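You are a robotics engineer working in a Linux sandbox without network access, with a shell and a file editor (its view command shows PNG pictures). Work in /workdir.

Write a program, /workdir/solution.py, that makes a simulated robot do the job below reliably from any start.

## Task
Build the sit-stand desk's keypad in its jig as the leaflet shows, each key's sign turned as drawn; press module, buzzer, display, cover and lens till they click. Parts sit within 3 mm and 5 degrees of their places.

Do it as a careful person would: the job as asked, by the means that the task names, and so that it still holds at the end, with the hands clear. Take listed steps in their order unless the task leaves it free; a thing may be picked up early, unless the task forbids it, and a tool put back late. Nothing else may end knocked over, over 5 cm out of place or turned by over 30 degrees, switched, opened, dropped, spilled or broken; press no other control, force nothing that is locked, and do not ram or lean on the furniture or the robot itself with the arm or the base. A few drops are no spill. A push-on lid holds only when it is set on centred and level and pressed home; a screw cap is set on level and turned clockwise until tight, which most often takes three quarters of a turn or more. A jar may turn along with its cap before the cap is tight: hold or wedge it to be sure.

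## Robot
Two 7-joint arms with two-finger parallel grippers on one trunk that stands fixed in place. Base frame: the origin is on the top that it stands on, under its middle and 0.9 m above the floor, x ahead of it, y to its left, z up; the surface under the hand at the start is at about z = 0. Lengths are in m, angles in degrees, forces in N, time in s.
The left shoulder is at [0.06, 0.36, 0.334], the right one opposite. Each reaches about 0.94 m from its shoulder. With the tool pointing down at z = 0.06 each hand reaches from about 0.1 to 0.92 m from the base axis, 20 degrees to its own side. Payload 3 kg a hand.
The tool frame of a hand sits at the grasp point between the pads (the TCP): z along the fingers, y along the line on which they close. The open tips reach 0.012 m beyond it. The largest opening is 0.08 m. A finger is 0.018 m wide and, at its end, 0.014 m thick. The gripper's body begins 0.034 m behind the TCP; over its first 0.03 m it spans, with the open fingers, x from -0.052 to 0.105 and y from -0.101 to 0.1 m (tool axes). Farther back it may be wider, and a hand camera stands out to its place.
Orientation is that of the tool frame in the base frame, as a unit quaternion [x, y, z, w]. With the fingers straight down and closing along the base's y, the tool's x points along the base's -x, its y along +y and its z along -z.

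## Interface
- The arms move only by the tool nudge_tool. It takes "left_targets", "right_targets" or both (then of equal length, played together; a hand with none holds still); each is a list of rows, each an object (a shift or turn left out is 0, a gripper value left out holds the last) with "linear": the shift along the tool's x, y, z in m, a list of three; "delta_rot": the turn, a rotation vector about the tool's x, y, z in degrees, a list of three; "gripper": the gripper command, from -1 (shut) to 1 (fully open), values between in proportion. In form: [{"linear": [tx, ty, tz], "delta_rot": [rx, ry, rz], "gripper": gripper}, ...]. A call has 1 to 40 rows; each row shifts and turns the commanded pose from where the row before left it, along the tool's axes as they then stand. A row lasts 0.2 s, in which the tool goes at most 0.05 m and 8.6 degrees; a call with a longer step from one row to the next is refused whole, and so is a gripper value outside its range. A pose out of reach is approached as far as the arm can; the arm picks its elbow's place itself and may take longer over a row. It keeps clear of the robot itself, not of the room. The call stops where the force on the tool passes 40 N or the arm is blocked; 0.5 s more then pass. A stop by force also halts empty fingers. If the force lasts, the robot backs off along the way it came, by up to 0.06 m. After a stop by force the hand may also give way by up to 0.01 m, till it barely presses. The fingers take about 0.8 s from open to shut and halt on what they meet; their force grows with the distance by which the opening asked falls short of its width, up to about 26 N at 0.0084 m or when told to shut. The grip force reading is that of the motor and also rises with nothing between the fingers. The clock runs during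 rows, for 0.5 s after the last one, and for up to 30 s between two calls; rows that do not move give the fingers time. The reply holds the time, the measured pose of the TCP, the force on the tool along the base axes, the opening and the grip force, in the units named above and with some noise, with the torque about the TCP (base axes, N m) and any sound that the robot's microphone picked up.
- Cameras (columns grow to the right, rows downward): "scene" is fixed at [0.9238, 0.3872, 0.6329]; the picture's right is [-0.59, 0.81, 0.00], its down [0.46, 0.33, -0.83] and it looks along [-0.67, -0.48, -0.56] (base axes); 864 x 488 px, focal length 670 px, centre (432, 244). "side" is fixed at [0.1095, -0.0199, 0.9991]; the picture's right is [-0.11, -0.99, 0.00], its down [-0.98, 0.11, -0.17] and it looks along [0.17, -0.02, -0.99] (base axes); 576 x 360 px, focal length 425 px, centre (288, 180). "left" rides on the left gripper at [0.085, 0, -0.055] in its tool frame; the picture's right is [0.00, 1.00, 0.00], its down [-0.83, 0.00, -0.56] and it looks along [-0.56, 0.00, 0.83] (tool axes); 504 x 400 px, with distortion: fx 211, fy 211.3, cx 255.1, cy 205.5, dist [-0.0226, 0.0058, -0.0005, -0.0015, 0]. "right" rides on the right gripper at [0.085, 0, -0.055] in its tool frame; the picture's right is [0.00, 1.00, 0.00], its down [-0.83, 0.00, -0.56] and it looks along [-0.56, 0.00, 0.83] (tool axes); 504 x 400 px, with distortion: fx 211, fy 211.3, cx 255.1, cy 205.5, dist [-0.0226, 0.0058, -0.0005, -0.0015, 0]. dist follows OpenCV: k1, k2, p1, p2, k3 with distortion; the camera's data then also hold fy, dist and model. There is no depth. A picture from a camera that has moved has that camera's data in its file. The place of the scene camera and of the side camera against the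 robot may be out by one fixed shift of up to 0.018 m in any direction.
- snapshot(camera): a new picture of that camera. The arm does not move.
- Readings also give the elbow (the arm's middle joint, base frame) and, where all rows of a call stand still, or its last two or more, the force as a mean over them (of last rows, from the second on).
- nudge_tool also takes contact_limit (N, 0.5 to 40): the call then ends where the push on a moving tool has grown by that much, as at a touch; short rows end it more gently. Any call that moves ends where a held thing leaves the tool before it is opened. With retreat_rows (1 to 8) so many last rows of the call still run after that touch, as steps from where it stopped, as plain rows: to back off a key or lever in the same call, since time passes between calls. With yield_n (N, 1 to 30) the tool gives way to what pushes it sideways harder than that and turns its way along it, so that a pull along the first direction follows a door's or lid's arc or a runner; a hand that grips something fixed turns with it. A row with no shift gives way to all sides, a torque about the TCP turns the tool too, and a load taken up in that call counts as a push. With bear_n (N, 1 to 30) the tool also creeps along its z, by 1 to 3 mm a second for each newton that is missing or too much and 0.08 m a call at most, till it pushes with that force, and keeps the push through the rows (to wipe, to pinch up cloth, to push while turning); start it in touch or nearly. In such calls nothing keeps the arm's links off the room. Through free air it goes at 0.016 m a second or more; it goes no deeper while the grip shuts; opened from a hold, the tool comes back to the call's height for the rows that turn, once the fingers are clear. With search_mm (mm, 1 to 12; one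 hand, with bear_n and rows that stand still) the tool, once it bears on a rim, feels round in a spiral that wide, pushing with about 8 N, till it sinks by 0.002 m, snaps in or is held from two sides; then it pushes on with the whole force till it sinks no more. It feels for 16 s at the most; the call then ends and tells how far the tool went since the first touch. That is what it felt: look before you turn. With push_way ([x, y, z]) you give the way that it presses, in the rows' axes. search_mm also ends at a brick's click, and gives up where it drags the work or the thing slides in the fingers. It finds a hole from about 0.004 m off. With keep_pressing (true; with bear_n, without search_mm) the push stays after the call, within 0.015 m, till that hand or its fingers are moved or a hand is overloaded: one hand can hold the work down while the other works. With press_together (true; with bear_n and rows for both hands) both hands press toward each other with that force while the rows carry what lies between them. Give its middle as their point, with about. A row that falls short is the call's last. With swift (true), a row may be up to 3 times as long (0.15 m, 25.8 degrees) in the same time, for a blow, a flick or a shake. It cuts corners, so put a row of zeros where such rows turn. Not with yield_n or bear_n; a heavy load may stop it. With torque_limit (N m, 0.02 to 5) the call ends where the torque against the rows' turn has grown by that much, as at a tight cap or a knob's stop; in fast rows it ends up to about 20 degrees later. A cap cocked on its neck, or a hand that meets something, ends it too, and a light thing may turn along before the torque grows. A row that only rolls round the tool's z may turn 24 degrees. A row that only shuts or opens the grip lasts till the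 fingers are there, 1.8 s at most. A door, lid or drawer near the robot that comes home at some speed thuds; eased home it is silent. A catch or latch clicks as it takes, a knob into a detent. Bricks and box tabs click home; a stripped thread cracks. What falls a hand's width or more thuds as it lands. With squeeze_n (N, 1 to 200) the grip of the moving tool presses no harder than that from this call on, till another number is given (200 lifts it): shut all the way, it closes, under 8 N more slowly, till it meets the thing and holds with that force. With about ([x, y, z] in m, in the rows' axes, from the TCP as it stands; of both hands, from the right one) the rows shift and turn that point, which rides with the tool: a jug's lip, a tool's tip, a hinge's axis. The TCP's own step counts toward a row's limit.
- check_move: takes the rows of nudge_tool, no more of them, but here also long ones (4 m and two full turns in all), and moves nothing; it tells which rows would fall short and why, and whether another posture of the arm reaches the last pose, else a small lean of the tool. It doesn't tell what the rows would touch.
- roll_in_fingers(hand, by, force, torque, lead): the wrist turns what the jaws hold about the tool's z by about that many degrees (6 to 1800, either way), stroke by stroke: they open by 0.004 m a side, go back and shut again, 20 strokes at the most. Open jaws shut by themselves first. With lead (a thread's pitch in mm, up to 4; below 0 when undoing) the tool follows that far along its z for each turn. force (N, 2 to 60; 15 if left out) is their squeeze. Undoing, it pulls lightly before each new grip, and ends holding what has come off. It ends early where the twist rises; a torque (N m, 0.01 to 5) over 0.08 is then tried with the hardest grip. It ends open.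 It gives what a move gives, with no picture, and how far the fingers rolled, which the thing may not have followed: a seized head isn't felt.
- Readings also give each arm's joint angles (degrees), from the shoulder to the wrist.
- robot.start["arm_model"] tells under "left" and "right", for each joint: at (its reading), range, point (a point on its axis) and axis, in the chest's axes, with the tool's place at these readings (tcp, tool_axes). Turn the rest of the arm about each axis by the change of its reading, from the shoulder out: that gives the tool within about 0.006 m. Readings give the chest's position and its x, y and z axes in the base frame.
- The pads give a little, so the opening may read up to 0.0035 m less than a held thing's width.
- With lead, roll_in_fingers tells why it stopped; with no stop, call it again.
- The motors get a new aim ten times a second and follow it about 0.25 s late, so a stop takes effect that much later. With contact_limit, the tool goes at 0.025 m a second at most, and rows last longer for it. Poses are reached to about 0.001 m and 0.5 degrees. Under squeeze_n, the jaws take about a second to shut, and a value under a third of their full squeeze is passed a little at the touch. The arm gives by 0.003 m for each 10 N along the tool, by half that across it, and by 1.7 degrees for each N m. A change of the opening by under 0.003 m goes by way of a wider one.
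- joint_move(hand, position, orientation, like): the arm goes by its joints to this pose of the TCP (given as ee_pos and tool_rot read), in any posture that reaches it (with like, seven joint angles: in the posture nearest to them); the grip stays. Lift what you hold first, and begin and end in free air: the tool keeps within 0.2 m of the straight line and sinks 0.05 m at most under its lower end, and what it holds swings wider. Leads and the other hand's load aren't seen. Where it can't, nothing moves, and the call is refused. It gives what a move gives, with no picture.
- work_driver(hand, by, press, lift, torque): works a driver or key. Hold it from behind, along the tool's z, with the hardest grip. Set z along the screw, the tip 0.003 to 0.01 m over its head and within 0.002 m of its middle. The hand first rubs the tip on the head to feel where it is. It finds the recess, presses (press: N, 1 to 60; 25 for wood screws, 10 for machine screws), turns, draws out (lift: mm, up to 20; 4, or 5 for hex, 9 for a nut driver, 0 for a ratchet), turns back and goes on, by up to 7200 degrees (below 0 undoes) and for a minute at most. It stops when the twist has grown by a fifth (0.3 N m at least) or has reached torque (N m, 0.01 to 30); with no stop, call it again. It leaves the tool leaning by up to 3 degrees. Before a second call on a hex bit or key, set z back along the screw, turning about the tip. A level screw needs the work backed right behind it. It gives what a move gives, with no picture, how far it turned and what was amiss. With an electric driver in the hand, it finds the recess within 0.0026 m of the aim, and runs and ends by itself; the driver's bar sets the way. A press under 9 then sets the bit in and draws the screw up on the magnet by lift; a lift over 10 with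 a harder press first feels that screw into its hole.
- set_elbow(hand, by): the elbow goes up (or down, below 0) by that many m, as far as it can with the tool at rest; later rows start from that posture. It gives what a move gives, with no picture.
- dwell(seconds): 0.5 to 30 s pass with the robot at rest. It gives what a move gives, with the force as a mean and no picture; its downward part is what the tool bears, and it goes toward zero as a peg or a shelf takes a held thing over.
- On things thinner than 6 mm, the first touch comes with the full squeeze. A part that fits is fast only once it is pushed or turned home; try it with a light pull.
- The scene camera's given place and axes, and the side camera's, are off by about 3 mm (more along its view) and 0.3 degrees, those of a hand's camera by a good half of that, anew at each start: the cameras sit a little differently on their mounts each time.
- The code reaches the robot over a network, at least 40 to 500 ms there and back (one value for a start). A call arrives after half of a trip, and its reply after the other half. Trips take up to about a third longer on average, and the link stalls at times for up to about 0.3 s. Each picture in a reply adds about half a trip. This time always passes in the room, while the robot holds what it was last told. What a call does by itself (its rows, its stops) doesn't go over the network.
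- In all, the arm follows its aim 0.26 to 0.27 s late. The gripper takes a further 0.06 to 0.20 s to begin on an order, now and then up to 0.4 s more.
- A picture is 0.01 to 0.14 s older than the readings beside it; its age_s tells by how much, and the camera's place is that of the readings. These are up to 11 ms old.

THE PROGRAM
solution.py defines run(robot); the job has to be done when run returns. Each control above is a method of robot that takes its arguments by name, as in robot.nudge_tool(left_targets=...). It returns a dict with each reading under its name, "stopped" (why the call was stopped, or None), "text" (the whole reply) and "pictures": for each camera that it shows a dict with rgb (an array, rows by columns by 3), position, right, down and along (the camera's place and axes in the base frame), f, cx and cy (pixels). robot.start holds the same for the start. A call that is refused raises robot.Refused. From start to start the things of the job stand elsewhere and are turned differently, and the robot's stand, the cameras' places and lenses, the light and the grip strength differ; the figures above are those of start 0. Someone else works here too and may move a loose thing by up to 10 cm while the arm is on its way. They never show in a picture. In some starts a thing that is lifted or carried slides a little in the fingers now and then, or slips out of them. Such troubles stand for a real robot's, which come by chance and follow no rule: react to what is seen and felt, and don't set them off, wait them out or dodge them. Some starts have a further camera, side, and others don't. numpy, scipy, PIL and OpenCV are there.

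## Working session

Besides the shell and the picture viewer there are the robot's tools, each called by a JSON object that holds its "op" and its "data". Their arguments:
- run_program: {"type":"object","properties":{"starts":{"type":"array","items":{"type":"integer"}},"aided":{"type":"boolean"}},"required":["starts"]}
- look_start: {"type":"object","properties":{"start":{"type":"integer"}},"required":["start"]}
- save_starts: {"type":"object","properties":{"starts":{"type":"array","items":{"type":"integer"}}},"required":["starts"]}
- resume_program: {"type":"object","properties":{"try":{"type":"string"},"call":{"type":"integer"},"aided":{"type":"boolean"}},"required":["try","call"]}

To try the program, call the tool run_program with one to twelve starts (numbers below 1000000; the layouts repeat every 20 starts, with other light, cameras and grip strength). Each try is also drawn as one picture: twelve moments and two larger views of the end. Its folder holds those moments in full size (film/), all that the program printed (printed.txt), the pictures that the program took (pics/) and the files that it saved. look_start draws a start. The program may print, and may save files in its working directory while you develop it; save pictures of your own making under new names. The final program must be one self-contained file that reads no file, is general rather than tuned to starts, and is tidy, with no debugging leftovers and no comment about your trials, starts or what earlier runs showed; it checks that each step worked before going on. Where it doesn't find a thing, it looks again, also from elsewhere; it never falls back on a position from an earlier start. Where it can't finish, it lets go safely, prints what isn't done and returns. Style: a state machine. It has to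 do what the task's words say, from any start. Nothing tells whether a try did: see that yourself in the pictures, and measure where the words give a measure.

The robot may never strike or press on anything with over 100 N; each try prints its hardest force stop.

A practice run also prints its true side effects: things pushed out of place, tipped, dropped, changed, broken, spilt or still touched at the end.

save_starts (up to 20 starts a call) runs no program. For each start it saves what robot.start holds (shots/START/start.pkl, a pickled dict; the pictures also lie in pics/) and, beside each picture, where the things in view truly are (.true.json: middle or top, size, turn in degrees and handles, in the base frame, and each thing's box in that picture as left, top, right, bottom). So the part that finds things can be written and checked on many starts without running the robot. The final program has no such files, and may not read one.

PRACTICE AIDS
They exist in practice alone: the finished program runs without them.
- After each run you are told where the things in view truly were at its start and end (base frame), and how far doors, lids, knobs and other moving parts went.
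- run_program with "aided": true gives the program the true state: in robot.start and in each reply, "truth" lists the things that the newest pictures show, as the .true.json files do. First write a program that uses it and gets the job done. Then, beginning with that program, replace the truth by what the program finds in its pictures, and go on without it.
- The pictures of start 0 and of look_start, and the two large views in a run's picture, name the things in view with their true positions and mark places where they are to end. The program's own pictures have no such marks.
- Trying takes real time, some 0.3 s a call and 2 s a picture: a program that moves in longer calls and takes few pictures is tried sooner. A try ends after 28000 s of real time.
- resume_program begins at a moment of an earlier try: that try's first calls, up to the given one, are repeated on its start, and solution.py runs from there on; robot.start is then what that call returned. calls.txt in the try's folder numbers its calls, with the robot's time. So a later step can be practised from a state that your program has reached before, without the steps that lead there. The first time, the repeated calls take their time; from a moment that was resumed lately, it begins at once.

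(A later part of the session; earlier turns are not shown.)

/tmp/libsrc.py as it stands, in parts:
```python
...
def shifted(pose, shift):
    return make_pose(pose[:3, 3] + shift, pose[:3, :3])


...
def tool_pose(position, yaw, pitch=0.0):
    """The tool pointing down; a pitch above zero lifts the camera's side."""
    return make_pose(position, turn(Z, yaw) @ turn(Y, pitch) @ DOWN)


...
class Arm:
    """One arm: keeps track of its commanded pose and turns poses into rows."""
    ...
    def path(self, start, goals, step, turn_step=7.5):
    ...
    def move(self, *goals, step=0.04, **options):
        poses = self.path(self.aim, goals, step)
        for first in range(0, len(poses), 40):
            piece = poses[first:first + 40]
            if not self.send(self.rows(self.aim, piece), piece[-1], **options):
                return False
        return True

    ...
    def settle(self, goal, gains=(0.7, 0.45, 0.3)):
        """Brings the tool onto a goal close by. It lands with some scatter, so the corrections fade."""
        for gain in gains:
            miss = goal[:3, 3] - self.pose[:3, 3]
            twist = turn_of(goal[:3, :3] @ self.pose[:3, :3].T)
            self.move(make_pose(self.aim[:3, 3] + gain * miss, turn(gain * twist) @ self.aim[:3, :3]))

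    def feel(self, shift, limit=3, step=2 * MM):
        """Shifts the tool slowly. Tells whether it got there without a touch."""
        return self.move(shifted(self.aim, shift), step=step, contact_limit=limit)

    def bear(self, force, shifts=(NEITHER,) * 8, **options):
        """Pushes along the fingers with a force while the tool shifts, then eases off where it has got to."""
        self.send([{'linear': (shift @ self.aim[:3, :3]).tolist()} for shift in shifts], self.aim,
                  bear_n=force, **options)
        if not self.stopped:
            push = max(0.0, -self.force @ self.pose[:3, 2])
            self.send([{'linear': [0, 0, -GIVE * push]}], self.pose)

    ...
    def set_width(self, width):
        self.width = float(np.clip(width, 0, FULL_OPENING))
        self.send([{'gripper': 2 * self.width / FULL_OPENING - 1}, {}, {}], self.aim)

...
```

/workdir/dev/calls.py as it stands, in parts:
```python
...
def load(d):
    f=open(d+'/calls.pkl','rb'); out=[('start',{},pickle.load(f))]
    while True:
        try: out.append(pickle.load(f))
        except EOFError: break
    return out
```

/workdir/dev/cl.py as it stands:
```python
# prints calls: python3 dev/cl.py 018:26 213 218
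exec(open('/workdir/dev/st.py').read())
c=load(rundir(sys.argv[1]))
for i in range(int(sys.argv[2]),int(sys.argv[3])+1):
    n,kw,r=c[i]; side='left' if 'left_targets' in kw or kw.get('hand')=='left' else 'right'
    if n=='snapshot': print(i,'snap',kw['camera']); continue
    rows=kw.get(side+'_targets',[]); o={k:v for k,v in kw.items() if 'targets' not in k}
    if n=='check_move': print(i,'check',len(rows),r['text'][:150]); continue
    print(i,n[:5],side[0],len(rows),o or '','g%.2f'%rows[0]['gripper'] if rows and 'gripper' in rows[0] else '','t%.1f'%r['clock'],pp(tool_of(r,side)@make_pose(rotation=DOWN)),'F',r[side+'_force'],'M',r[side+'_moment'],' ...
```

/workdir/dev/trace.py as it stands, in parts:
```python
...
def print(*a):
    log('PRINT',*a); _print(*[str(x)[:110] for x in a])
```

```bash
cd /workdir && python3 dev/cl.py 024:59 736 760; cat dev/mk.sh dev/build.sh dev/trace.py dev/recorder.py
```

```text
736 nudge l 1   t771.5 261.90 118.30 45.40 -0.24 0.08 -91.13 F [-0.4, -0.2, -0.3] M [0.0, 0.01, 0.0] o25.8 35.2 [22, 11, 17, 166, -40, 4, -12]  
737 nudge l 4 {'contact_limit': 3}  t772.8 261.80 118.30 42.90 -0.24 0.08 -91.13 F [-0.4, 0.0, -0.6] M [0.01, 0.02, -0.03] o25.8 35.5 [24, 11, 15, 166, -42, 4, -10] stopped in row 3 (left hand): the force on the too 
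738 nudge l 8 {'bear_n': 14}  t775.0 261.80 118.30 42.50 -0.41 -0.08 -91.21 F [-1.4, 1.5, 11.4] M [0.05, 0.04, 0.04] o25.8 35.0 [25, 11, 14, 166, -43, 4, -10]  
739 nudge l 1   t775.9 262.00 118.00 43.60 -0.41 -0.08 -91.21 F [-0.4, -0.4, 1.0] M [-0.02, 0.01, 0.03] o25.8 35.6 [24, 11, 15, 166, -43, 4, -10]  
740 nudge l 3  g-0.18 t777.6 262.00 118.00 43.50 -0.41 -0.08 -91.21 F [0.1, -1.0, 0.0] M [0.02, 0.02, -0.02] o33.0 0.0 [24, 11, 15, 166, -43, 4, -10]  
741 nudge l 2   t778.8 261.70 118.80 78.60 -0.49 0.01 -91.21 F [0.2, 0.9, 0.2] M [0.0, -0.03, 0.0] o33.0 0.2 [2, 0, 49, 171, 4, 9, -44]  
742 snap left
743 check 7 every row is in reach
744 check 8 every row is in reach
745 nudge l 8   t781.6 261.60 86.40 81.30 24.90 -0.52 -91.24 F [0.2, 0.5, 0.2] M [0.05, 0.01, -0.01] o33.0 0.1 [15, 11, 41, 151, -29, 46, -9]  
746 snap left
747 nudge l 3  g-1.00 t783.5 261.60 86.40 81.30 24.90 -0.52 -91.24 F [-0.4, 0.5, 0.3] M [-0.02, 0.02, -0.04] o0.0 29.6 [15, 11, 41, 151, -29, 46, -9]  
748 check 8 every row is in reach
749 nudge l 8   t785.9 261.80 117.50 57.40 -0.08 -0.24 -90.81 F [0.5, -0.3, 0.0] M [0.03, 0.0, -0.04] o0.0 30.1 [7, 8, 32, 167, -38, 7, -13]  
750 nudge l 7 {'contact_limit': 3}  t787.8 261.60 117.90 46.70 -0.00 -0.16 -90.81 F [0.0, 0.3, -0.4] M [0.01, -0.01, -0.01] o0.0 29.6 [14, 11, 24, 166, -48, 6, -6] stopped in row 6 (left hand): the force on the too snap
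751 nudge l 8 {'bear_n': 22}  t790.0 261.90 117.60 45.90 -0.16 -0.32 -90.81 F [-1.3, 2.8, 21.6] M [0.03, 0.06, -0.02] o0.0 29.0 [15, 12, 22, 165, -50, 6, -4]  pop
752 nudge l 1   t790.9 261.30 117.60 48.00 -0.08 -0.08 -90.81 F [-0.4, 0.7, -0.4] M [0.0, 0.0, 0.01] o0.0 29.3 [13, 11, 25, 166, -47, 6, -7]  
753 nudge l 2   t792.2 261.40 118.60 82.30 -0.32 0.16 -90.97 F [0.2, 0.0, -0.8] M [-0.01, -0.02, -0.01] o0.0 30.0 [-6, -2, 59, 171, 12, 10, -50]  
754 nudge l 3  g0.17 t793.8 261.40 118.40 82.50 -0.32 0.00 -90.97 F [0.0, 0.6, 0.2] M [0.0, -0.03, 0.02] o47.3 0.1 [-5, -2, 59, 171, 12, 11, -49]  
755 snap left
756 check 7 every row is in reach
757 check 8 every row is in reach
758 nudge l 8   t796.8 261.90 86.80 82.40 25.14 -0.40 -91.08 F [-0.2, 0.7, 0.4] M [-0.01, 0.02, 0.01] o47.3 0.0 [6, 12, 50, 151, -32, 48, -7]  
759 snap left
760 check 23 every row is in reach
#!/bin/bash
cd /workdir; dev/build.sh src/[a-z]_*.py dev/trace.py dev/recorder.py
#!/bin/bash
# usage: build.sh [files after the library...]
cd /workdir; cat "$@" > solution.py; python3 -m py_compile solution.py && wc -l solution.py


# ================= development only: logs the states
def pp(P): return ' '.join('%.2f'%v for v in np.r_[P[:3,3]*1e3,turn_of(P[:3,:3]@turn(Z,-yaw_of(P)))[:2],yaw_of(P)])
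def _wrap(cls,name,after=None,before=None):
    f=getattr(cls,name)
    def g(*a,**k):
        b=before(*a,**k) if before else None
        r=f(*a,**k)
        if after: after(r,b,*a,**k)
        return r
    setattr(cls,name,g)
def _state_before(name):
    def f(job):
        globals()['JOB']=job
        log(f'{name} #{REC._n} t={REC.clock} cpu={_time.process_time():.0f} {job.arm.side} {job.step.kind.name if job.step else ""}')
        if name in('CHOOSE_GRASP','NEXT_STEP'):
            _pickle.dump((REC._n,name,[(t.kind.name,t.pose,t.score) for t in job.bench.loose],{STEPS.index(s):t.pose for s,t in job.bench.built.items()},job.bench.jig,[vars(b) for b in (job.bench.mat,job.bench.leaflet,*job.bench.risers)],[(a.mount.error,np.median(a.mount.offsets,axis=0),a.mount.white) for a in job.arms]),_STATES); _STATES.flush()
    return f
_STATES=open('states.pkl','wb')
for _s in State:
    if _s is not State.END: _wrap(Job,_s.name.lower(),before=_state_before(_s.name))
_wrap(Job,'choose_grasp',after=lambda r,b,j: r in(State.PICK,State.INSPECT) and log('   plan',j.plan.arm.side,j.plan.thing.kind.name,'direct' if j.plan.seat is not None else 'shift','cost %.1f'%j.plan.cost,'open %.0f'%(j.plan.opening*1e3),'grasp',pp(j.plan.grasp@make_pose(rotation=DOWN))))
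_wrap(Job,'calibrate',after=lambda r,b,j: log('   jig',pp(r),j.arm.mount.error*[1e3,1e3,1e3,1,1,1,1e2]))
_wrap(Bench,'add',after=lambda r,b,s,t: log('   found',t.kind.name,pp(t.pose),'%.2f'%t.score))
_wrap(Bench,'measure',before=lambda s,t,v:t.pose,after=lambda r,b,s,t,v: log('   measure',t.kind.name,pp(t.pose),'%.2f'%t.score,'moved %.1f'%(np.linalg.norm(t.pose[:3,3]-b[:3,3])*1e3),len(v)))
_wrap(Bench,'drop_vanished',before=lambda s,v:list(s.loose),after=lambda r,b,s,v:[log('   vanished',t.kind.name,pp(t.pose)) for t in b if t not in s.loose])
_wrap(Bench,'measure_placed',after=lambda r,b,s,st,v: log('   placed',st.kind.name,pp(inverse(s.place_of(st))@r.pose),'%.2f'%r.score,len(v)))
_wrap(Bench,'line_up',after=lambda r,b,s,g,v,bl:[log('   guide',g.name,pp(inverse(s.jig)@t.pose)) for t in s.built.values() if t.kind is g])
def _z(j):
    if j.held and j.plan.seat is not None and _STATE_NOW()=='insert': return pp(inverse(j.bench.place_of(j.step))@j.arm.pose@j.grip@inverse(j.plan.seat)@j.step.pose)
    return pp(j.arm.pose@make_pose(rotation=DOWN))
def _STATE_NOW():
    import sys
    f=sys._getframe()
    while f:
        if f.f_code.co_name=='insert': return 'insert'
        f=f.f_back
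for _n in('feel','bear'):
    _wrap(Arm,_n,after=lambda r,b,a,*x,_n=_n,**k: log('  ',_n,r,x[0] if _n=='bear' else '',k or '',_z(JOB),a.force))
_wrap(Arm,'settle',after=lambda r,b,a,g,**k: log('   settle',np.round((a.pose[:3,3]-g[:3,3])*1e3,1),'%.1f'%gap_between(a.pose,g)[1]))
_wrap(Arm,'grip',after=lambda r,b,a: log('   closed %.1f'%(a.opening*1e3)))
_wrap(Job,'unwind',before=lambda j:(pp(j.arm.pose@make_pose(rotation=DOWN)),np.round(j.arm.joints)),after=lambda r,b,j: log('   unwound',j.arm.side,*b,'->',pp(j.arm.pose@make_pose(rotation=DOWN)),np.round(j.arm.joints)))
_fit=fit_shape
def fit_shape(shape,start,views,freedom,*a,**k):
    r=_fit(shape,start,views,freedom,*a,**k)
    if freedom[1]==0.2: _G.append((r,views[0]))
    return r
_G=[]
def _grip(r,b,j,v):
    if _G:
        for f in (_G[0][0],max((g[0] for g in _G[1:]),key=lambda f:f.score)):
            c=j.held.kind.shape.centre; e=v.tool@j.grip
            log('   inhand',np.round(v.tool[:3,:3].T@(apply(f.pose,c)-apply(e,c))*1e3,1),np.round(v.tool[:3,:3].T@turn_of(f.pose[:3,:3]@e[:3,:3].T),1),'%.2f'%f.score,f.count)
    _G.clear()
_wrap(Job,'measure_held',after=_grip)
_print=print
def print(*a):
    log('PRINT',*a); _print(*[str(x)[:110] for x in a])


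# ================= development only
import pickle as _pickle, traceback as _tb, time as _time
_LOG = open('log.txt', 'w', buffering=1) if not globals().get('_OFFLINE') else None
def log(*a):
    _print(*[np.round(x, 4).tolist() if isinstance(x, np.ndarray) else (round(float(x), 4) if isinstance(x, float) else x) for x in a], file=_LOG)
class _Rec:
    def __init__(s, robot):
        s._r = robot; s.start = robot.start; s.Refused = robot.Refused; s._n = 0; s.clock = 0
        s._f = open('calls.pkl', 'wb'); _pickle.dump(robot.start, s._f)
    def __getattr__(s, name):
        def call(**kw):
            r = getattr(s._r, name)(**kw); s._n += 1
            _pickle.dump((name, kw, r), s._f); s._f.flush()
            lines = [l for l in r['text'].split('\n') if not l.startswith(('left_', 'right_', 'chest', 'clock', 'taken', 'left joints', 'right joints'))]
            lines = [l for l in lines if 'changed by as much' not in l and not l.startswith('stops so far')]
            if lines and name != 'snapshot' and not (name == 'check_move' and 'short' not in r['text']):
                log(f'   [{s._n} {name[:5]}]', ' | '.join(lines)[:(130 if name == 'check_move' else 260)])
            s.last = r; s.clock = r.get('clock', s.clock)
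            if r.get('truth'): s.truth = r['truth']
            return r
        return call
_run = run
def run(robot):
    rec = _Rec(robot); t0 = _time.time(); c0 = _time.process_time()
    globals()['REC'] = rec
    try:
        _run(rec)
    except Exception:
        log(_tb.format_exc()); _print(_tb.format_exc()[-600:])
    log('real s', round(_time.time() - t0), 'cpu s', round(_time.process_time() - c0), 'calls', rec._n)
```

```bash
cd /workdir && python3 - <<'E'
import pickle
f=open('runs/024_start59/calls.pkl','rb'); s=pickle.load(f); n=0
while True:
    try: c=pickle.load(f)
    except EOFError: break
    n+=1
    if n in (750,751): print(n, c[2]['text']); print({k:v for k,v in c[2].items() if k in('heard','stopped')}); print('-----')
E
cat dev/cl.py; sed -n 25,52p src/g_plan.py; ls runs/024_start59; tail -30 runs/024_start59/printed.txt
```

```text
750 clock: 787.8
left_ee_pos: [0.2616, 0.1179, 0.0467]
left_tool_rot: [0.712, 0.702, 0.001, 0.001]
left_force: [0.0, 0.3, -0.4]
left_moment: [0.01, -0.01, -0.01]
left_opening: 0.0
left_finger_force: 29.6
left_joint angles: [13.7, 11.2, 23.8, 165.6, -48.1, 6.1, -5.8]
left_elbow: [0.1832, 0.2978, 0.6281]
right_ee_pos: [0.2989, -0.6186, 0.2007]
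right_tool_rot: [0.001, 1.0, -0.001, -0.003]
right_force: [0.7, 1.0, -0.1]
right_moment: [-0.05, 0.02, 0.0]
right_opening: 0.0283
right_finger_force: 0.1
right_joint angles: [-48.0, -21.3, 0.9, 163.0, 0.1, 38.4, -47.2]
right_elbow: [0.0343, -0.3317, 0.6585]
left joints allow a turn about the tool's z of: [220.0, -210.0]
chest position: [0.0001, 0.0001, 0.3338]
chest axes: [[1.0, 0.0, 0.0], [0.0, 1.0, 0.0], [0.0, 0.0, 1.0]]
heard: snap
stopped in row 6 (left hand): the force on the tool changed by as much as was asked; the commanded pose now lies on the row's line, as far along as the tool got
{'stopped': "stopped in row 6 (left hand): the force on the tool changed by as much as was asked; the commanded pose now lies on the row's line, as far along as the tool got", 'heard': 'snap'}
-----
751 clock: 790.0
left_ee_pos: [0.2619, 0.1176, 0.0459]
left_tool_rot: [0.712, 0.702, 0.001, 0.003]
left_force: [-1.3, 2.8, 21.6]
left_mean force: [-1.63, 2.76, 22.05]
left_moment: [0.03, 0.06, -0.02]
left_opening: 0.0
left_finger_force: 29.0
left_joint angles: [14.9, 11.5, 22.3, 165.3, -49.7, 5.7, -4.4]
left_elbow: [0.1823, 0.2935, 0.6311]
right_ee_pos: [0.2989, -0.6186, 0.2007]
right_tool_rot: [0.001, 1.0, -0.001, -0.003]
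right_force: [-0.5, 0.2, 0.7]
right_mean force: [0.06, 0.22, 0.12]
right_moment: [0.04, 0.01, -0.02]
right_opening: 0.0283
right_finger_force: 0.0
right_joint angles: [-48.0, -21.3, 0.9, 163.0, 0.1, 38.4, -47.2]
right_elbow: [0.0343, -0.3317, 0.6585]
left joints allow a turn about the tool's z of: [220.0, -210.0]
chest position: [-0.0, 0.0001, 0.3338]
chest axes: [[1.0, 0.0, 0.0002], [0.0, 1.0, 0.0001], [-0.0002, -0.0001, 1.0]]
heard: pop
{'stopped': None, 'heard': 'pop'}
-----
# prints calls: python3 dev/cl.py 018:26 213 218
exec(open('/workdir/dev/st.py').read())
c=load(rundir(sys.argv[1]))
for i in range(int(sys.argv[2]),int(sys.argv[3])+1):
    n,kw,r=c[i]; side='left' if 'left_targets' in kw or kw.get('hand')=='left' else 'right'
    if n=='snapshot': print(i,'snap',kw['camera']); continue
    rows=kw.get(side+'_targets',[]); o={k:v for k,v in kw.items() if 'targets' not in k}
    if n=='check_move': print(i,'check',len(rows),r['text'][:150]); continue
    print(i,n[:5],side[0],len(rows),o or '','g%.2f'%rows[0]['gripper'] if rows and 'gripper' in rows[0] else '','t%.1f'%r['clock'],pp(tool_of(r,side)@make_pose(rotation=DOWN)),'F',r[side+'_force'],'M',r[side+'_moment'],'o%.1f'%(r[side+'_opening']*1e3),r[side+'_finger_force'],[round(x) for x in r[side+'_joint angles']],(r.get('stopped') or '')[:50],r.get('heard') or '')
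    seat: np.ndarray = None             # the thing's pose on the keypad; None if it is only to be laid down better
    seating: np.ndarray = None          # the tool's pose as it puts the thing in
    bar: float = 0                      # the width of a bar by which the thing is taken

    @property
    def tools(self):
        return [self.grasp] if self.seat is None else [self.seating, self.grasp]


def upright_grasp(kind, yaw, slip=0):
    """The tool's pose in the frame of a part that it holds from above, some mm off its middle."""
    return tool_pose((0, 0, kind.tips * MM + TIP), yaw) @ make_pose(slip * MM * X)


def grip_of(thing, tool):
    """The thing's pose in the tool frame once the pads have squared it."""
    grip = inverse(tool) @ thing.pose
    axes = grip[:3, :3].T
    if thing.kind.body.round and abs(axes[2, 1]) < 0.7:
        axis = Y - axes[2] * axes[2, 1]
    else:
        axis = max([*axes, *-axes], key=lambda axis: axis[1])
    rotation, centre = turn(swing(axis, Y)), apply(grip, thing.kind.shape.centre)
    return make_pose(centre * [1, 0, 1] - rotation @ centre, rotation) @ grip


def width_in(kind, grip):
    """How wide a thing is between the pads."""
calls.pkl
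calls.txt
film
film.png
log.txt
pics
printed.txt
solution.py
states.pkl
The keypad is built.
```

```bash
cd /workdir && python3 - <<'E'
import pickle,glob,os
for d in sorted(glob.glob('runs/02[034]_start*')):
    if not os.path.exists(d+'/calls.pkl'): continue
    f=open(d+'/calls.pkl','rb'); s=pickle.load(f); n=0; out=[]
    while True:
        try: c=pickle.load(f)
        except Exception: break
        n+=1
        r=c[2]
        h=r.get('heard')
        if h:
            side='left' if 'left_targets' in c[1] else 'right'
            o={k:v for k,v in c[1].items() if not k.endswith('targets')}
            out.append(f"{n}:{h}{list(o.items())}z{r[side+'_ee_pos'][2]*1e3:.1f}F{r[side+'_force']}o{r[side+'_opening']*1e3:.0f}")
    print(d[5:], ' | '.join(out[-4:]))
E
```

```text
020_start22 182:snap[('contact_limit', 3)]z32.6F[-1.1, 0.5, -1.0]o11 | 228:snap[('contact_limit', 3)]z31.9F[0.1, -0.6, 1.1]o10 | 264:snap[('contact_limit', 3)]z33.7F[-1.7, 0.2, 0.0]o45
020_start24 705:snap[('contact_limit', 3)]z33.2F[-0.4, -0.2, 1.4]o45 | 1645:snap[('contact_limit', 3)]z35.5F[3.9, -1.4, -3.5]o58 | 1687:snap[('contact_limit', 3)]z43.9F[-0.1, -1.3, -2.3]o26 | 1689:pop[]z45.1F[0.2, -0.4, -0.1]o26
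020_start29 956:snap[('bear_n', 3)]z43.6F[-2.2, -6.1, -0.9]o26 | 958:pop[('contact_limit', 3)]z43.2F[-2.2, -4.2, -0.2]o26 | 959:snap[('bear_n', 14)]z42.3F[-4.3, -2.9, 15.3]o26 | 960:pop[]z43.7F[-3.0, -4.1, 2.4]o26
020_start31 759:snap[('contact_limit', 3)]z35.0F[-1.1, -0.2, -1.6]o57 | 880:snap[('contact_limit', 3)]z43.1F[0.2, 0.2, 0.9]o26 | 881:pop[('bear_n', 14)]z42.5F[-0.1, 2.2, 14.7]o26 | 883:snap[]z42.8F[-0.2, 1.1, 2.2]o33
020_start32 720:snap[('contact_limit', 3)]z33.4F[0.5, 2.7, -1.5]o58 | 760:snap[('bear_n', 3)]z43.0F[-0.8, -0.7, 3.6]o26 | 763:pop[('bear_n', 14)]z42.6F[-3.5, -1.8, 12.7]o26 | 765:snap[]z42.6F[-1.9, 0.0, 3.4]o33
020_start33 
020_start34 223:snap[('contact_limit', 3)]z32.9F[-0.7, 2.9, -0.9]o11 | 301:snap[('contact_limit', 3)]z32.4F[-0.6, -0.2, 0.7]o11 | 354:snap[('contact_limit', 3)]z38.6F[0.2, -0.6, 0.7]o0
020_start35 925:snap[('contact_limit', 3)]z33.9F[-2.6, 1.3, -1.3]o58 | 964:snap[('bear_n', 14)]z42.3F[-6.2, -2.3, 16.0]o26 | 965:pop[]z43.4F[-0.8, 2.1, 1.3]o26 | 966:snap[]z42.7F[1.0, -1.7, 1.4]o33
020_start36 
020_start37 
020_start38 
020_start39 225:snap[('contact_limit', 3)]z33.2F[0.7, 0.4, 0.2]o11 | 289:snap[('contact_limit', 3)]z33.3F[0.2, 0.7, -0.6]o45 | 722:snap[('contact_limit', 3)]z35.5F[0.6, -3.2, -2.4]o58 | 814:snap[('contact_limit', 3)]z43.0F[0.4, 0.0, 1.4]o26
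023_start22 248:snap[('contact_limit', 3)]z32.1F[-1.4, -0.7, 0.2]o17 | 287:snap[('contact_limit', 3)]z32.7F[-2.6, -1.3, -1.1]o11 | 326:snap[('contact_limit', 3)]z32.7F[-2.7, 0.3, -1.1]o45
023_start24 434:snap[('contact_limit', 3)]z33.3F[-0.4, 0.3, -1.0]o45 | 860:snap[('contact_limit', 3)]z34.4F[0.0, 1.0, -1.9]o58 | 915:snap[('contact_limit', 3)]z46.5F[-0.5, -0.7, 1.6]o0 | 916:pop[('bear_n', 22)]z45.8F[-0.3, -3.9, 20.7]o0
023_start25 289:snap[('contact_limit', 3)]z31.8F[0.0, 0.5, 2.6]o45 | 749:snap[('contact_limit', 3)]z34.3F[0.4, -0.1, -2.2]o57 | 801:snap[('contact_limit', 3)]z46.7F[0.4, 0.4, 0.6]o0 | 802:pop[('bear_n', 22)]z45.7F[-1.5, 2.2, 21.0]o0
023_start30 470:snap[('contact_limit', 3)]z32.8F[0.6, -1.1, -0.9]o45 | 946:snap[('contact_limit', 3)]z33.8F[0.0, -0.5, -2.2]o57 | 1004:snap[('contact_limit', 3)]z46.6F[-1.4, 0.3, 0.9]o0 | 1005:pop[('bear_n', 22)]z45.9F[-3.0, -4.8, 21.5]o0
023_start31 319:snap[('contact_limit', 3)]z32.7F[-0.8, 0.6, 0.2]o11 | 380:snap[('contact_limit', 3)]z32.8F[-1.1, -0.2, 0.2]o45 | 796:snap[('contact_limit', 3)]z34.2F[-0.9, 0.9, -0.9]o58 | 835:snap[('bear_n', 3)]z42.9F[-3.5, -0.2, 1.7]o26
023_start33 293:snap[('contact_limit', 3)]z33.5F[0.1, -0.1, 0.1]o45 | 1155:snap[('contact_limit', 3)]z34.1F[-0.1, -0.4, -2.7]o58 | 1212:snap[('contact_limit', 3)]z46.4F[0.3, 0.3, 0.2]o0 | 1213:pop[('bear_n', 22)]z45.9F[-2.4, -6.4, 21.7]o0
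023_start34 293:snap[('contact_limit', 3)]z33.7F[0.1, 0.1, -1.2]o45 | 772:snap[('bear_n', 3)]z33.2F[-3.3, -3.0, 4.7]o58 | 827:snap[('contact_limit', 3)]z46.8F[-0.3, -0.2, -0.1]o0 | 828:pop[('bear_n', 22)]z45.8F[-1.4, 0.2, 24.9]o0
023_start36 163:snap[('contact_limit', 3)]z32.5F[-1.7, -0.2, 1.4]o11
023_start37 286:snap[('contact_limit', 3)]z32.7F[0.3, -0.1, 0.3]o45 | 1191:snap[('contact_limit', 3)]z34.0F[0.4, 0.0, -1.8]o58 | 1240:snap[('contact_limit', 3)]z46.6F[0.2, -0.1, -0.1]o0 | 1241:pop[('bear_n', 22)]z45.8F[-2.2, 5.8, 21.4]o0
023_start38 299:snap[('contact_limit', 3)]z32.3F[-0.8, -0.4, -0.3]o45 | 736:snap[('bear_n', 3)]z33.7F[-0.7, 1.1, 3.2]o57 | 792:snap[('contact_limit', 3)]z47.1F[0.5, -0.4, 0.2]o0 | 793:pop[('bear_n', 22)]z45.9F[-3.4, -4.5, 20.9]o0
024_start22 897:snap[('bear_n', 3)]z33.8F[-0.6, -0.3, 0.1]o58 | 935:snap[('contact_limit', 3)]z43.6F[-0.6, -3.1, -2.4]o26 | 936:pop[('bear_n', 14)]z42.8F[0.1, -5.1, 13.9]o26 | 938:snap[]z42.8F[0.0, -2.0, 2.7]o33
024_start36 163:snap[('contact_limit', 3)]z32.2F[0.5, 0.6, 0.8]o11 | 226:snap[('contact_limit', 3)]z33.1F[0.9, 0.3, 0.0]o11 | 264:snap[('contact_limit', 3)]z32.7F[-0.3, 0.2, 0.2]o45
024_start40 263:snap[('contact_limit', 3)]z33.5F[-1.4, 0.8, -1.1]o45 | 728:snap[('contact_limit', 3)]z35.0F[-0.1, -4.2, 0.4]o58 | 770:snap[('bear_n', 14)]z42.6F[-0.3, -1.0, 14.5]o26 | 771:pop[]z43.1F[0.7, -4.0, 1.2]o26
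024_start41 258:snap[('contact_limit', 3)]z33.8F[-1.6, -1.2, -0.4]o45 | 809:snap[('contact_limit', 3)]z35.0F[-0.6, -0.5, -2.5]o58 | 860:snap[('contact_limit', 3)]z46.7F[0.8, -0.6, 0.2]o0 | 861:pop[('bear_n', 22)]z45.7F[-3.0, 2.5, 21.4]o0
024_start43 289:snap[('contact_limit', 3)]z32.5F[-0.1, -0.4, -0.3]o45 | 735:snap[('bear_n', 3)]z34.3F[0.5, -2.4, 1.4]o58 | 786:snap[('contact_limit', 3)]z46.6F[-0.3, -0.9, 1.4]o0 | 787:pop[('bear_n', 22)]z45.7F[-2.8, -5.2, 21.9]o0
024_start46 655:snap[('contact_limit', 3)]z34.2F[-0.6, -1.5, -1.9]o57 | 692:snap[('contact_limit', 3)]z44.6F[-1.5, 0.8, -1.5]o26 | 693:pop[('bear_n', 14)]z43.5F[-1.1, -1.0, 11.3]o26 | 695:snap[]z42.8F[-0.4, 0.0, 0.1]o33
024_start47 273:snap[('contact_limit', 3)]z33.2F[-0.1, 0.5, -0.4]o45 | 830:snap[('contact_limit', 3)]z34.7F[3.1, 0.4, -2.0]o58 | 882:snap[('contact_limit', 3)]z47.1F[-0.1, 0.1, 0.8]o0 | 883:pop[('bear_n', 22)]z46.2F[-3.9, -0.2, 6.3]o1
024_start48 263:snap[('contact_limit', 3)]z32.9F[0.0, -1.7, 1.7]o45 | 749:snap[('contact_limit', 3)]z34.2F[-0.2, 0.5, -2.6]o57 | 807:snap[('contact_limit', 3)]z46.4F[-1.5, -0.6, 2.2]o0 | 808:pop[('bear_n', 22)]z45.7F[-2.9, 5.3, 20.8]o0
024_start49 336:snap[('contact_limit', 3)]z33.0F[-0.7, -1.2, -1.0]o45 | 758:snap[('contact_limit', 3)]z34.7F[3.6, -2.9, -1.4]o58 | 795:snap[('bear_n', 14)]z42.5F[-0.1, 2.1, 12.1]o26 | 796:pop[]z44.7F[0.4, -0.1, 0.0]o26
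024_start52 311:snap[('bear_n', 3)]z31.8F[-3.6, 1.3, 4.0]o45 | 704:snap[('contact_limit', 3)]z34.1F[-1.5, 1.5, -1.8]o57 | 761:snap[('contact_limit', 3)]z46.5F[0.0, 0.3, 1.7]o0 | 762:pop[('bear_n', 22)]z46.0F[-3.9, 4.6, 23.0]o0
024_start55 284:snap[('bear_n', 3)]z31.9F[-4.7, -1.1, 5.3]o45 | 719:snap[('contact_limit', 3)]z40.9F[-2.5, 0.0, -2.1]o58 | 760:snap[('bear_n', 14)]z42.4F[-5.4, 3.9, 14.0]o26 | 761:pop[]z42.9F[-1.9, -2.1, 1.7]o26
024_start59 267:snap[('contact_limit', 3)]z32.4F[0.1, 0.0, 0.7]o45 | 699:snap[('contact_limit', 3)]z33.6F[0.1, -2.4, -1.0]o58 | 750:snap[('contact_limit', 3)]z46.7F[0.0, 0.3, -0.4]o0 | 751:pop[('bear_n', 22)]z45.9F[-1.3, 2.8, 21.6]o0
```

```bash
cd /workdir && cat > dev/x_lens.py <<'E'


import pickle
def run(robot):
    base = pickle.load(open('/workdir/shots/0/start.pkl','rb')) if False else None
    st = dict(robot.start)
    st['arm_model'] = {'left': {'point': [[0.06,0.36,0.0]]}, 'right': {'point': [[0.06,-0.36,0.0]]}}
    class R:
        start = st; Refused = robot.Refused
        def __getattr__(s, n):
            def call(**kw):
                r = getattr(robot, n)(**kw)
                if n == 'nudge_tool':
                    print('  ', {k:v for k,v in kw.items() if 'targets' not in k}, np.round(np.array(r['left_ee_pos'])*1e3,1), r['left_force'], r.get('left_mean force'), round(r['left_opening']*1e3,1), r.get('heard') or '', (r.get('stopped') or '')[:30])
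                return r
            return call
    arm = Arm(R(), 'left')
    grip = tool_pose((0.2618,0.1182,0.0432), -91)
    top = tool_pose((0.2618,0.1178,0.057), -91)
    def pull(n=8):
        print('PULL')
        arm.move(shifted(grip, 0.035*Z), step=0.01)
        arm.set_width(0.036)
        arm.move(shifted(grip, 0.006*Z), step=0.01); arm.settle(shifted(grip, 0.006*Z), gains=(0.7,))
        arm.feel(-0.006*Z)
        arm.grip()
        for i in range(n):
            arm.move(shifted(arm.aim, 0.0006*Z), step=0.01)
        arm.feel(-0.008*Z, limit=1.5)
        arm.set_width(0.036)
        arm.move(shifted(grip, 0.035*Z), step=0.01)
    def press(forces):
        print('PRESS')
        arm.set_width(0.0)
        arm.move(top, step=0.01); arm.settle(top, gains=(0.7,))
        arm.feel(-0.014*Z)
        for f in forces:
            arm.bear(f)
        arm.move(shifted(grip, 0.035*Z), step=0.01)
    pull()
    press([4,6,8,10,12,15,18,22])
    press([])
    press([])
    pull()
E
dev/build.sh src/[a-g]_*.py dev/x_lens.py; python3 - <<'E'
import pickle
s=pickle.load(open('/workdir/shots/0/start.pkl','rb')); print(s['arm_model']['left']['point'][0], s['chest position'])
E
```

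```text
1608 solution.py
[0.06, 0.36, 0.0] [-0.0001, 0.0, 0.3339]
```

{"op": "resume_program", "data": {"try": "024_start59", "call": 750, "aided": true}}

```text
start 59: the program ran to its end; ended at 880 s after 67 calls; force stops 0; side effects: none; picture: runs/025_start59/film.png
truly, at the start (base frame, m): circuit board middle [0.43, 0.185, 0.019], turned -90.0 degrees; key dome middle [0.485, 0.179, 0.005], turned 150.0 degrees; key dome middle [0.337, 0.37, 0.005], turned 180.0 degrees; key dome middle [0.315, -0.045, 0.013], turned 170.0 degrees; key dome middle [0.294, 0.183, 0.013], turned 8.0 degrees; key frame middle [0.34, 0.085, 0.013], turned -90.0 degrees; arrow keycap middle [0.228, -0.242, 0.016], turned -56.0 degrees; arrow keycap middle [0.337, -0.084, 0.016], turned -79.0 degrees; sit keycap middle [0.202, -0.12, 0.016], turned -5.0 degrees; stand keycap middle [0.284, -0.1, 0.016], turned 119.0 degrees; radio module middle [0.291, 0.255, 0.013], turned 126.0 degrees; buzzer middle [0.371, 0.286, 0.013], turned 24.0 degrees; height display middle [0.365, 0.226, 0.013], turned 167.0 degrees; keypad cover middle [0.43, -0.085, 0.015], turned -90.0 degrees; display lens middle [0.34, -0.212, 0.019], turned -90.0 degrees; spray bottle trigger middle [0.69, 0.33, 0.225], turned to -0.0 degrees (shut 0.0, open 20.0)
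truly, at the end (base frame, m): circuit board middle [0.251, 0.049, 0.017], turned -90.0 degrees; key dome middle [0.25, 0.037, 0.021], turned 55.0 degrees; key dome middle [0.251, -0.031, 0.021], turned 179.0 degrees; key dome middle [0.251, 0.071, 0.021], turned -130.0 degrees; key dome middle [0.251, 0.004, 0.021], turned 8.0 degrees; key frame middle [0.25, 0.021, 0.021], turned -90.0 degrees; arrow keycap middle [0.25, 0.038, 0.03], turned 90.0 degrees; arrow keycap middle [0.337, -0.084, 0.016], turned -79.0 degrees; sit keycap middle [0.202, -0.12, 0.016], turned -5.0 degrees; stand keycap middle [0.25, -0.03, 0.03], turned -90.0 degrees; radio module middle [0.236, 0.138, 0.021], turned 90.0 degrees; height display middle [0.261, 0.117, 0.021], turned 91.0 degrees; keypad cover middle [0.25, 0.05, 0.023], turned -89.0 degrees; display lens middle [0.34, -0.212, 0.019], turned -90.0 degrees; keypad shell middle [0.25, 0.05, 0.017], turned -90.0 degrees; blue assembly board middle [0.335, 0.05, 0.008], turned -90.0 degrees
truly, parts that move: spray bottle trigger turns from 0 (shut) to 20 (open) degrees: -0 at the start, -0 to -0 on the way, -0 at the end
7, 9.76] 0.0  
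   {} [261.9 116.6  42.7] [0.6, -0.2, 1.0] None 0.0  
   {'bear_n': 12} [261.7 116.5  41.8] [-1.1, 1.5, 12.1] [-1.03, 1.68, 11.5] 0.0  
   {} [261.5 117.1  42.7] [0.1, 0.3, 1.1] None 0.0  
   {'bear_n': 15} [261.7 117.   41.8] [-0.4, 1.6, 14.1] [-1.24, 1.58, 14.37] 0.0  
   {} [261.5 116.9  42.5] [-0.1, 0.9, 1.9] None 0.0  
   {'bear_n': 18} [261.4 117.   41.4] [1.9, 1.0, 16.8] [0.49, 1.19, 16.43] 0.0  
   {} [261.5 116.9  42.6] [1.0, 0.4, 1.1] None 0.0  
   {'bear_n': 22} [261.6 117.1  41.3] [0.4, 1.4, 20.6] [-0.2, 1.17, 20.2] 0.0  
   {} [261.4 117.1  42.4] [2.5, -0.7, 4.5] None 0.0  
   {} [262.1 118.6  79.6] [0.1, -0.6, -0.1] None 0.0  
PRESS
   {} [262.2 118.3  79.7] [0.6, -0.6, -0.6] [0.08, -0.06, -0.18] 0.0  
   {} [261.1 117.4  58.5] [-0.6, 0.0, 0.5] None 0.0  
   {} [261.7 118.7  56.5] [0.4, -0.2, 0.2] None 0.0  
   {'contact_limit': 3} [261.7 118.1  42.7] [0.2, 0.0, 0.3] None 0.0  stopped in row 7 (left hand): 
   {} [261.8 118.1  78.2] [-0.2, 0.1, -0.2] None 0.0  
PRESS
   {} [262.1 117.9  78.5] [0.3, -0.2, 0.1] [-0.07, 0.07, -0.04] 0.0  
   {} [262.4 117.3  58. ] [-0.8, 0.2, 0.3] None 0.0  
   {} [262.2 117.6  56.6] [-0.6, -0.6, -0.6] None 0.0  
   {'contact_limit': 3} [261.9 118.2  42.9] [0.1, 0.4, 0.0] None 0.0  
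   {} [262.1 118.4  78.5] [0.2, 0.5, 0.5] None 0.0  
PULL
   {} [262.2 118.3  78.6] [-0.2, -0.2, 0.6] [0.29, 0.21, -0.12] 0.0  
   {} [262.1 118.4  78.5] [-0.4, 0.1, 0.1] [-0.11, 0.09, 0.03] 36.1  
   {} [262. 118.  50.] [0.6, 0.1, 0.9] None 36.1  
   {} [262.  119.3  48.9] [-0.2, 0.4, -0.2] None 36.1  
   {'contact_limit': 3} [262.6 119.1  42.7] [-0.9, -1.0, 0.3] None 36.1  stopped in row 3 (left hand): 
   {'squeeze_n': 6} [262.7 119.2  42.7] [0.1, 0.1, 0.0] [-0.23, 0.17, 0.3] 0.0  
   {'squeeze_n': 200} [262.7 119.2  42.7] [0.4, -1.4, -0.1] [-0.36, -0.09, 0.36] 0.0  
   {} [262.7 118.8  43.5] [1.2, -0.7, 0.1] None 0.0  
   {} [262.3 118.8  44.1] [0.0, -0.4, 0.5] None 0.0  
   {} [262.3 118.8  44.1] [-0.4, -1.6, -0.5] None 0.0  
   {} [262.5 118.8  45.1] [0.0, 0.8, -0.4] None 0.0  
   {} [262.5 118.9  45. ] [-0.4, -0.2, 0.6] None 0.0  
   {} [262.7 119.   46.1] [0.7, 1.2, 0.5] None 0.0  
   {} [262.3 117.8  47.1] [0.0, 0.9, -0.3] None 0.0  
   {} [262.3 117.8  47. ] [-0.6, 0.3, 1.1] None 0.0  
   {'contact_limit': 1.5} [262.1 118.1  42.8] [0.0, 0.2, 1.2] None 0.0  stopped in row 4 (left hand): 
   {} [262.2 118.2  42.8] [0.4, 0.4, 1.5] [-0.04, 0.04, 1.13] 36.1  
   {} [261.2 118.6  76.3] [-1.1, 0.2, 0.4] None 36.1
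```

{"op": "resume_program", "data": {"try": "024_start59", "call": 754, "aided": true}}

```text
start 59: the program ran to its end; ended at 885 s after 67 calls; force stops 0; side effects: none; picture: runs/026_start59/film.png
truly, at the start (base frame, m): circuit board middle [0.43, 0.185, 0.019], turned -90.0 degrees; key dome middle [0.485, 0.179, 0.005], turned 150.0 degrees; key dome middle [0.337, 0.37, 0.005], turned 180.0 degrees; key dome middle [0.315, -0.045, 0.013], turned 170.0 degrees; key dome middle [0.294, 0.183, 0.013], turned 8.0 degrees; key frame middle [0.34, 0.085, 0.013], turned -90.0 degrees; arrow keycap middle [0.228, -0.242, 0.016], turned -56.0 degrees; arrow keycap middle [0.337, -0.084, 0.016], turned -79.0 degrees; sit keycap middle [0.202, -0.12, 0.016], turned -5.0 degrees; stand keycap middle [0.284, -0.1, 0.016], turned 119.0 degrees; radio module middle [0.291, 0.255, 0.013], turned 126.0 degrees; buzzer middle [0.371, 0.286, 0.013], turned 24.0 degrees; height display middle [0.365, 0.226, 0.013], turned 167.0 degrees; keypad cover middle [0.43, -0.085, 0.015], turned -90.0 degrees; display lens middle [0.34, -0.212, 0.019], turned -90.0 degrees; spray bottle trigger middle [0.69, 0.33, 0.225], turned to -0.0 degrees (shut 0.0, open 20.0)
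truly, at the end (base frame, m): circuit board middle [0.25, 0.049, 0.017], turned -91.0 degrees; key dome middle [0.25, 0.004, 0.021], turned 8.0 degrees; key frame middle [0.25, 0.021, 0.022], turned -91.0 degrees; arrow keycap middle [0.25, 0.038, 0.03], turned 89.0 degrees; arrow keycap middle [0.337, -0.084, 0.016], turned -79.0 degrees; sit keycap middle [0.202, -0.12, 0.016], turned -5.0 degrees; stand keycap middle [0.248, -0.03, 0.03], turned -92.0 degrees; height display middle [0.261, 0.117, 0.021], turned 90.0 degrees; keypad cover middle [0.25, 0.05, 0.023], turned -92.0 degrees; display lens middle [0.34, -0.212, 0.019], turned -90.0 degrees; keypad shell middle [0.25, 0.05, 0.017], turned -90.0 degrees; blue assembly board middle [0.335, 0.05, 0.008], turned -90.0 degrees; keypad leaflet middle [0.616, 0.047, 0.133], turned -92.0 degrees; blue microfibre cloth middle [0.609, -0.45, 0.009]; sponge middle [0.43, 0.51, 0.016]
truly, parts that move: spray bottle trigger turns from 0 (shut) to 20 (open) degrees: -0 at the start, -0 to -0 on the way, -0 at the end
': 10} [262.5 118.1  42.5] [0.5, -0.4, 11.3] [0.77, 0.0, 10.32] 0.0  
   {} [262.4 118.1  44.1] [0.2, -0.1, 0.5] None 0.0  
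   {'bear_n': 12} [262.6 118.1  42.3] [-1.0, 1.8, 14.8] [0.61, 0.48, 11.87] 0.0  
   {} [262.6 118.3  43.4] [-0.5, 0.2, -0.3] None 0.0  
   {'bear_n': 15} [262.4 118.3  42.2] [-0.3, 1.9, 16.5] [-0.78, 1.25, 15.11] 0.0  
   {} [262.9 119.2  43.5] [0.0, -0.6, -0.2] None 0.0  
   {'bear_n': 18} [263.1 119.1  41.9] [-1.0, 1.9, 19.9] [-0.26, 1.99, 18.69] 0.0  
   {} [263. 119.  44.] [0.0, -0.5, 1.0] None 0.0  
   {'bear_n': 22} [263.3 119.2  42. ] [0.6, 1.5, 21.3] [0.06, 1.95, 21.1] 0.0  
   {} [262.1 119.6  43.5] [-0.5, 0.6, -0.3] None 0.0  
   {} [261.  118.3  79.7] [-0.4, 0.3, 0.4] None 0.0  
PRESS
   {} [261.3 118.4  79.8] [-0.1, 0.1, 0.3] [0.05, 0.19, -0.04] 0.0  
   {} [261.  117.7  58.3] [0.0, 0.5, 1.0] None 0.0  
   {} [262.1 117.2  58.4] [-0.2, 0.4, 0.0] None 0.0  
   {'contact_limit': 3} [261.6 117.   43.5] [-0.1, -0.4, 0.3] None 0.0  
   {} [260.4 117.6  78. ] [0.1, 0.5, 0.5] None 0.0  
PRESS
   {} [260.7 117.5  78.2] [0.3, -0.1, 0.7] [-0.15, -0.26, 0.08] 0.0  
   {} [261.  117.4  57.9] [0.2, 1.0, -0.9] None 0.0  
   {} [261.6 117.6  57.1] [-0.4, 0.8, 0.0] None 0.0  
   {'contact_limit': 3} [261.8 118.   43.6] [0.2, -0.1, 0.2] None 0.0  
   {} [261.7 118.6  79.1] [-0.1, 0.3, -0.3] None 0.0  
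PULL
   {} [261.8 118.5  79.3] [0.0, 0.4, 0.2] [0.16, 0.16, 0.29] 0.0  
   {} [261.8 118.5  79.3] [0.5, 0.2, -1.0] [-0.12, 0.07, -0.1] 36.0  
   {} [260.4 119.   49.3] [0.9, -0.1, 0.0] None 36.0  
   {} [261.9 118.4  49.7] [0.2, -0.7, -0.3] None 36.0  
   {'contact_limit': 3} [262.8 117.5  44.1] [0.5, 0.7, -1.1] None 36.0  
   {'squeeze_n': 6} [262.7 117.6  43.8] [-0.7, -1.0, -0.2] [0.04, 0.11, 0.07] 0.0  
   {'squeeze_n': 200} [262.8 117.6  43.9] [0.3, 0.5, 0.3] [0.13, 0.01, -0.22] 0.0  
   {} [262.8 117.6  43.9] [-0.3, -0.9, 0.1] None 0.0  
   {} [263.  117.3  45. ] [-1.3, 0.2, -0.1] None 0.0  
   {} [262.8 117.4  46. ] [-0.6, 0.4, -2.0] None 0.0  
   {} [262.7 117.4  45.9] [1.3, 0.7, 0.7] None 0.0  
   {} [262.7 117.7  46.7] [0.0, -0.1, -0.4] None 0.0  
   {} [262.7 117.7  46.7] [0.9, 0.5, -0.3] None 0.0  
   {} [262.9 117.8  47.9] [-0.6, 0.4, 0.2] None 0.0  
   {} [261.7 118.3  48.6] [0.1, -0.6, 0.7] None 0.0  
   {'contact_limit': 1.5} [262.2 117.8  42.7] [-0.9, 0.5, 0.8] None 0.0  stopped in row 4 (left hand): 
   {} [262.2 117.9  42.7] [0.1, 0.4, 0.8] [-0.41, -0.02, 0.71] 36.1  
   {} [261.8 118.7  78.4] [0.4, -1.0, -0.4] None 36.1
```

```bash
cd /workdir && python3 - <<'E'
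import pickle,glob,os,collections
C=collections.Counter()
for d in sorted(glob.glob('runs/0[012]*_start*')):
    if not os.path.exists(d+'/calls.pkl'): continue
    f=open(d+'/calls.pkl','rb')
    try: s=pickle.load(f)
    except Exception: continue
    while True:
        try: c=pickle.load(f)
        except Exception: break
        h=c[2].get('heard')
        if h: C[(c[0],repr(h))]+=1
print(C)
E
grep -h "placed" runs/02[34]_start*/log.txt | grep -E "module|buzzer|display|cover|lens" | awk '{n=NF; s=$(n-1); yaw=$(n-2); x=$(n-7); y=$(n-6); z=$(n-5); if (x*x+y*y>1.5 || z>1 || z<-1 || s<0.55) print}' | head -60; grep -h "placed" runs/02[34]_start*/log.txt | wc -l
```

```text
Counter({('nudge_tool', "'snap'"): 193, ('nudge_tool', "'pop'"): 31, ('nudge_tool', "'thud'"): 1})
   placed display -0.15 -0.16 1.15 0.75 0.39 -0.11 0.77 2
   placed lens 0.32 -0.28 0.55 -0.22 0.04 0.53 0.52 2
   placed lens 1.04 -0.43 1.06 0.37 -0.59 -0.10 0.71 2
   placed radio module -0.39 0.04 0.10 -0.24 1.20 -0.38 0.48 2
   placed buzzer 0.51 0.13 1.66 1.64 0.88 0.00 0.64 2
   placed lens 0.23 -0.12 1.28 -0.74 0.07 0.48 0.53 2
   placed lens 0.32 -0.55 1.30 0.54 0.71 -0.39 0.72 2
   placed lens 1.36 -0.63 1.16 0.00 -1.47 0.31 0.71 2
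   placed buzzer 0.28 -2.47 0.84 -0.88 -1.99 0.00 0.75 2
   placed lens 1.56 -0.90 0.30 0.35 -1.27 0.40 0.51 2
   placed display -0.15 -0.02 1.16 1.62 0.57 -0.03 0.76 2
   placed lens -0.05 0.19 2.23 -0.88 0.45 0.54 0.65 2
   placed radio module 0.17 1.76 1.69 3.81 0.33 -0.01 0.88 1
   placed lens 0.09 -0.22 1.35 0.01 0.12 0.28 0.68 2
   placed buzzer 0.89 0.11 2.13 0.15 0.47 0.00 0.69 2
   placed lens -0.50 -0.65 1.54 0.97 -0.41 0.61 0.74 2
   placed buzzer 1.02 -0.06 2.71 -0.82 1.31 0.00 0.67 2
   placed display -0.86 -1.26 -0.39 -0.30 0.89 -0.11 0.53 2
   placed lens 1.11 -0.55 0.98 0.72 -1.26 0.25 0.49 2
   placed lens 1.15 -0.70 -0.34 0.30 -0.95 0.31 0.53 2
   placed lens 0.32 0.02 3.29 -0.14 -0.20 0.39 0.71 2
   placed display -0.16 0.01 1.54 1.65 0.14 0.22 0.71 2
   placed lens 0.72 -0.85 1.45 0.15 -1.52 0.73 0.60 2
   placed lens 0.98 2.87 0.16 -0.34 -0.86 -1.04 0.65 2
   placed buzzer 0.66 -0.16 1.97 -0.79 0.76 -0.00 0.70 2
   placed lens 1.58 -0.66 0.93 0.57 -1.98 0.53 0.67 2
   placed lens 0.11 -0.61 1.05 0.44 -0.75 0.45 0.78 2
   placed cover 0.50 1.13 0.15 0.19 0.10 -0.27 0.73 2
   placed lens 1.56 -0.80 0.64 0.12 -1.03 0.54 0.65 2
   placed lens 0.04 0.16 1.37 0.53 -0.73 0.88 0.72 2
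   placed lens -0.18 -0.38 1.43 0.10 -0.22 0.33 0.77 2
   placed lens -0.00 -0.51 2.64 -1.30 -1.34 -0.34 0.65 2
   placed buzzer -0.13 -0.21 0.46 -0.16 -0.14 -0.00 0.49 2
   placed lens 0.61 -0.04 2.03 0.45 -0.54 0.27 0.44 2
   placed lens 0.45 -0.41 0.55 -0.23 -0.65 0.41 0.51 2
472
```

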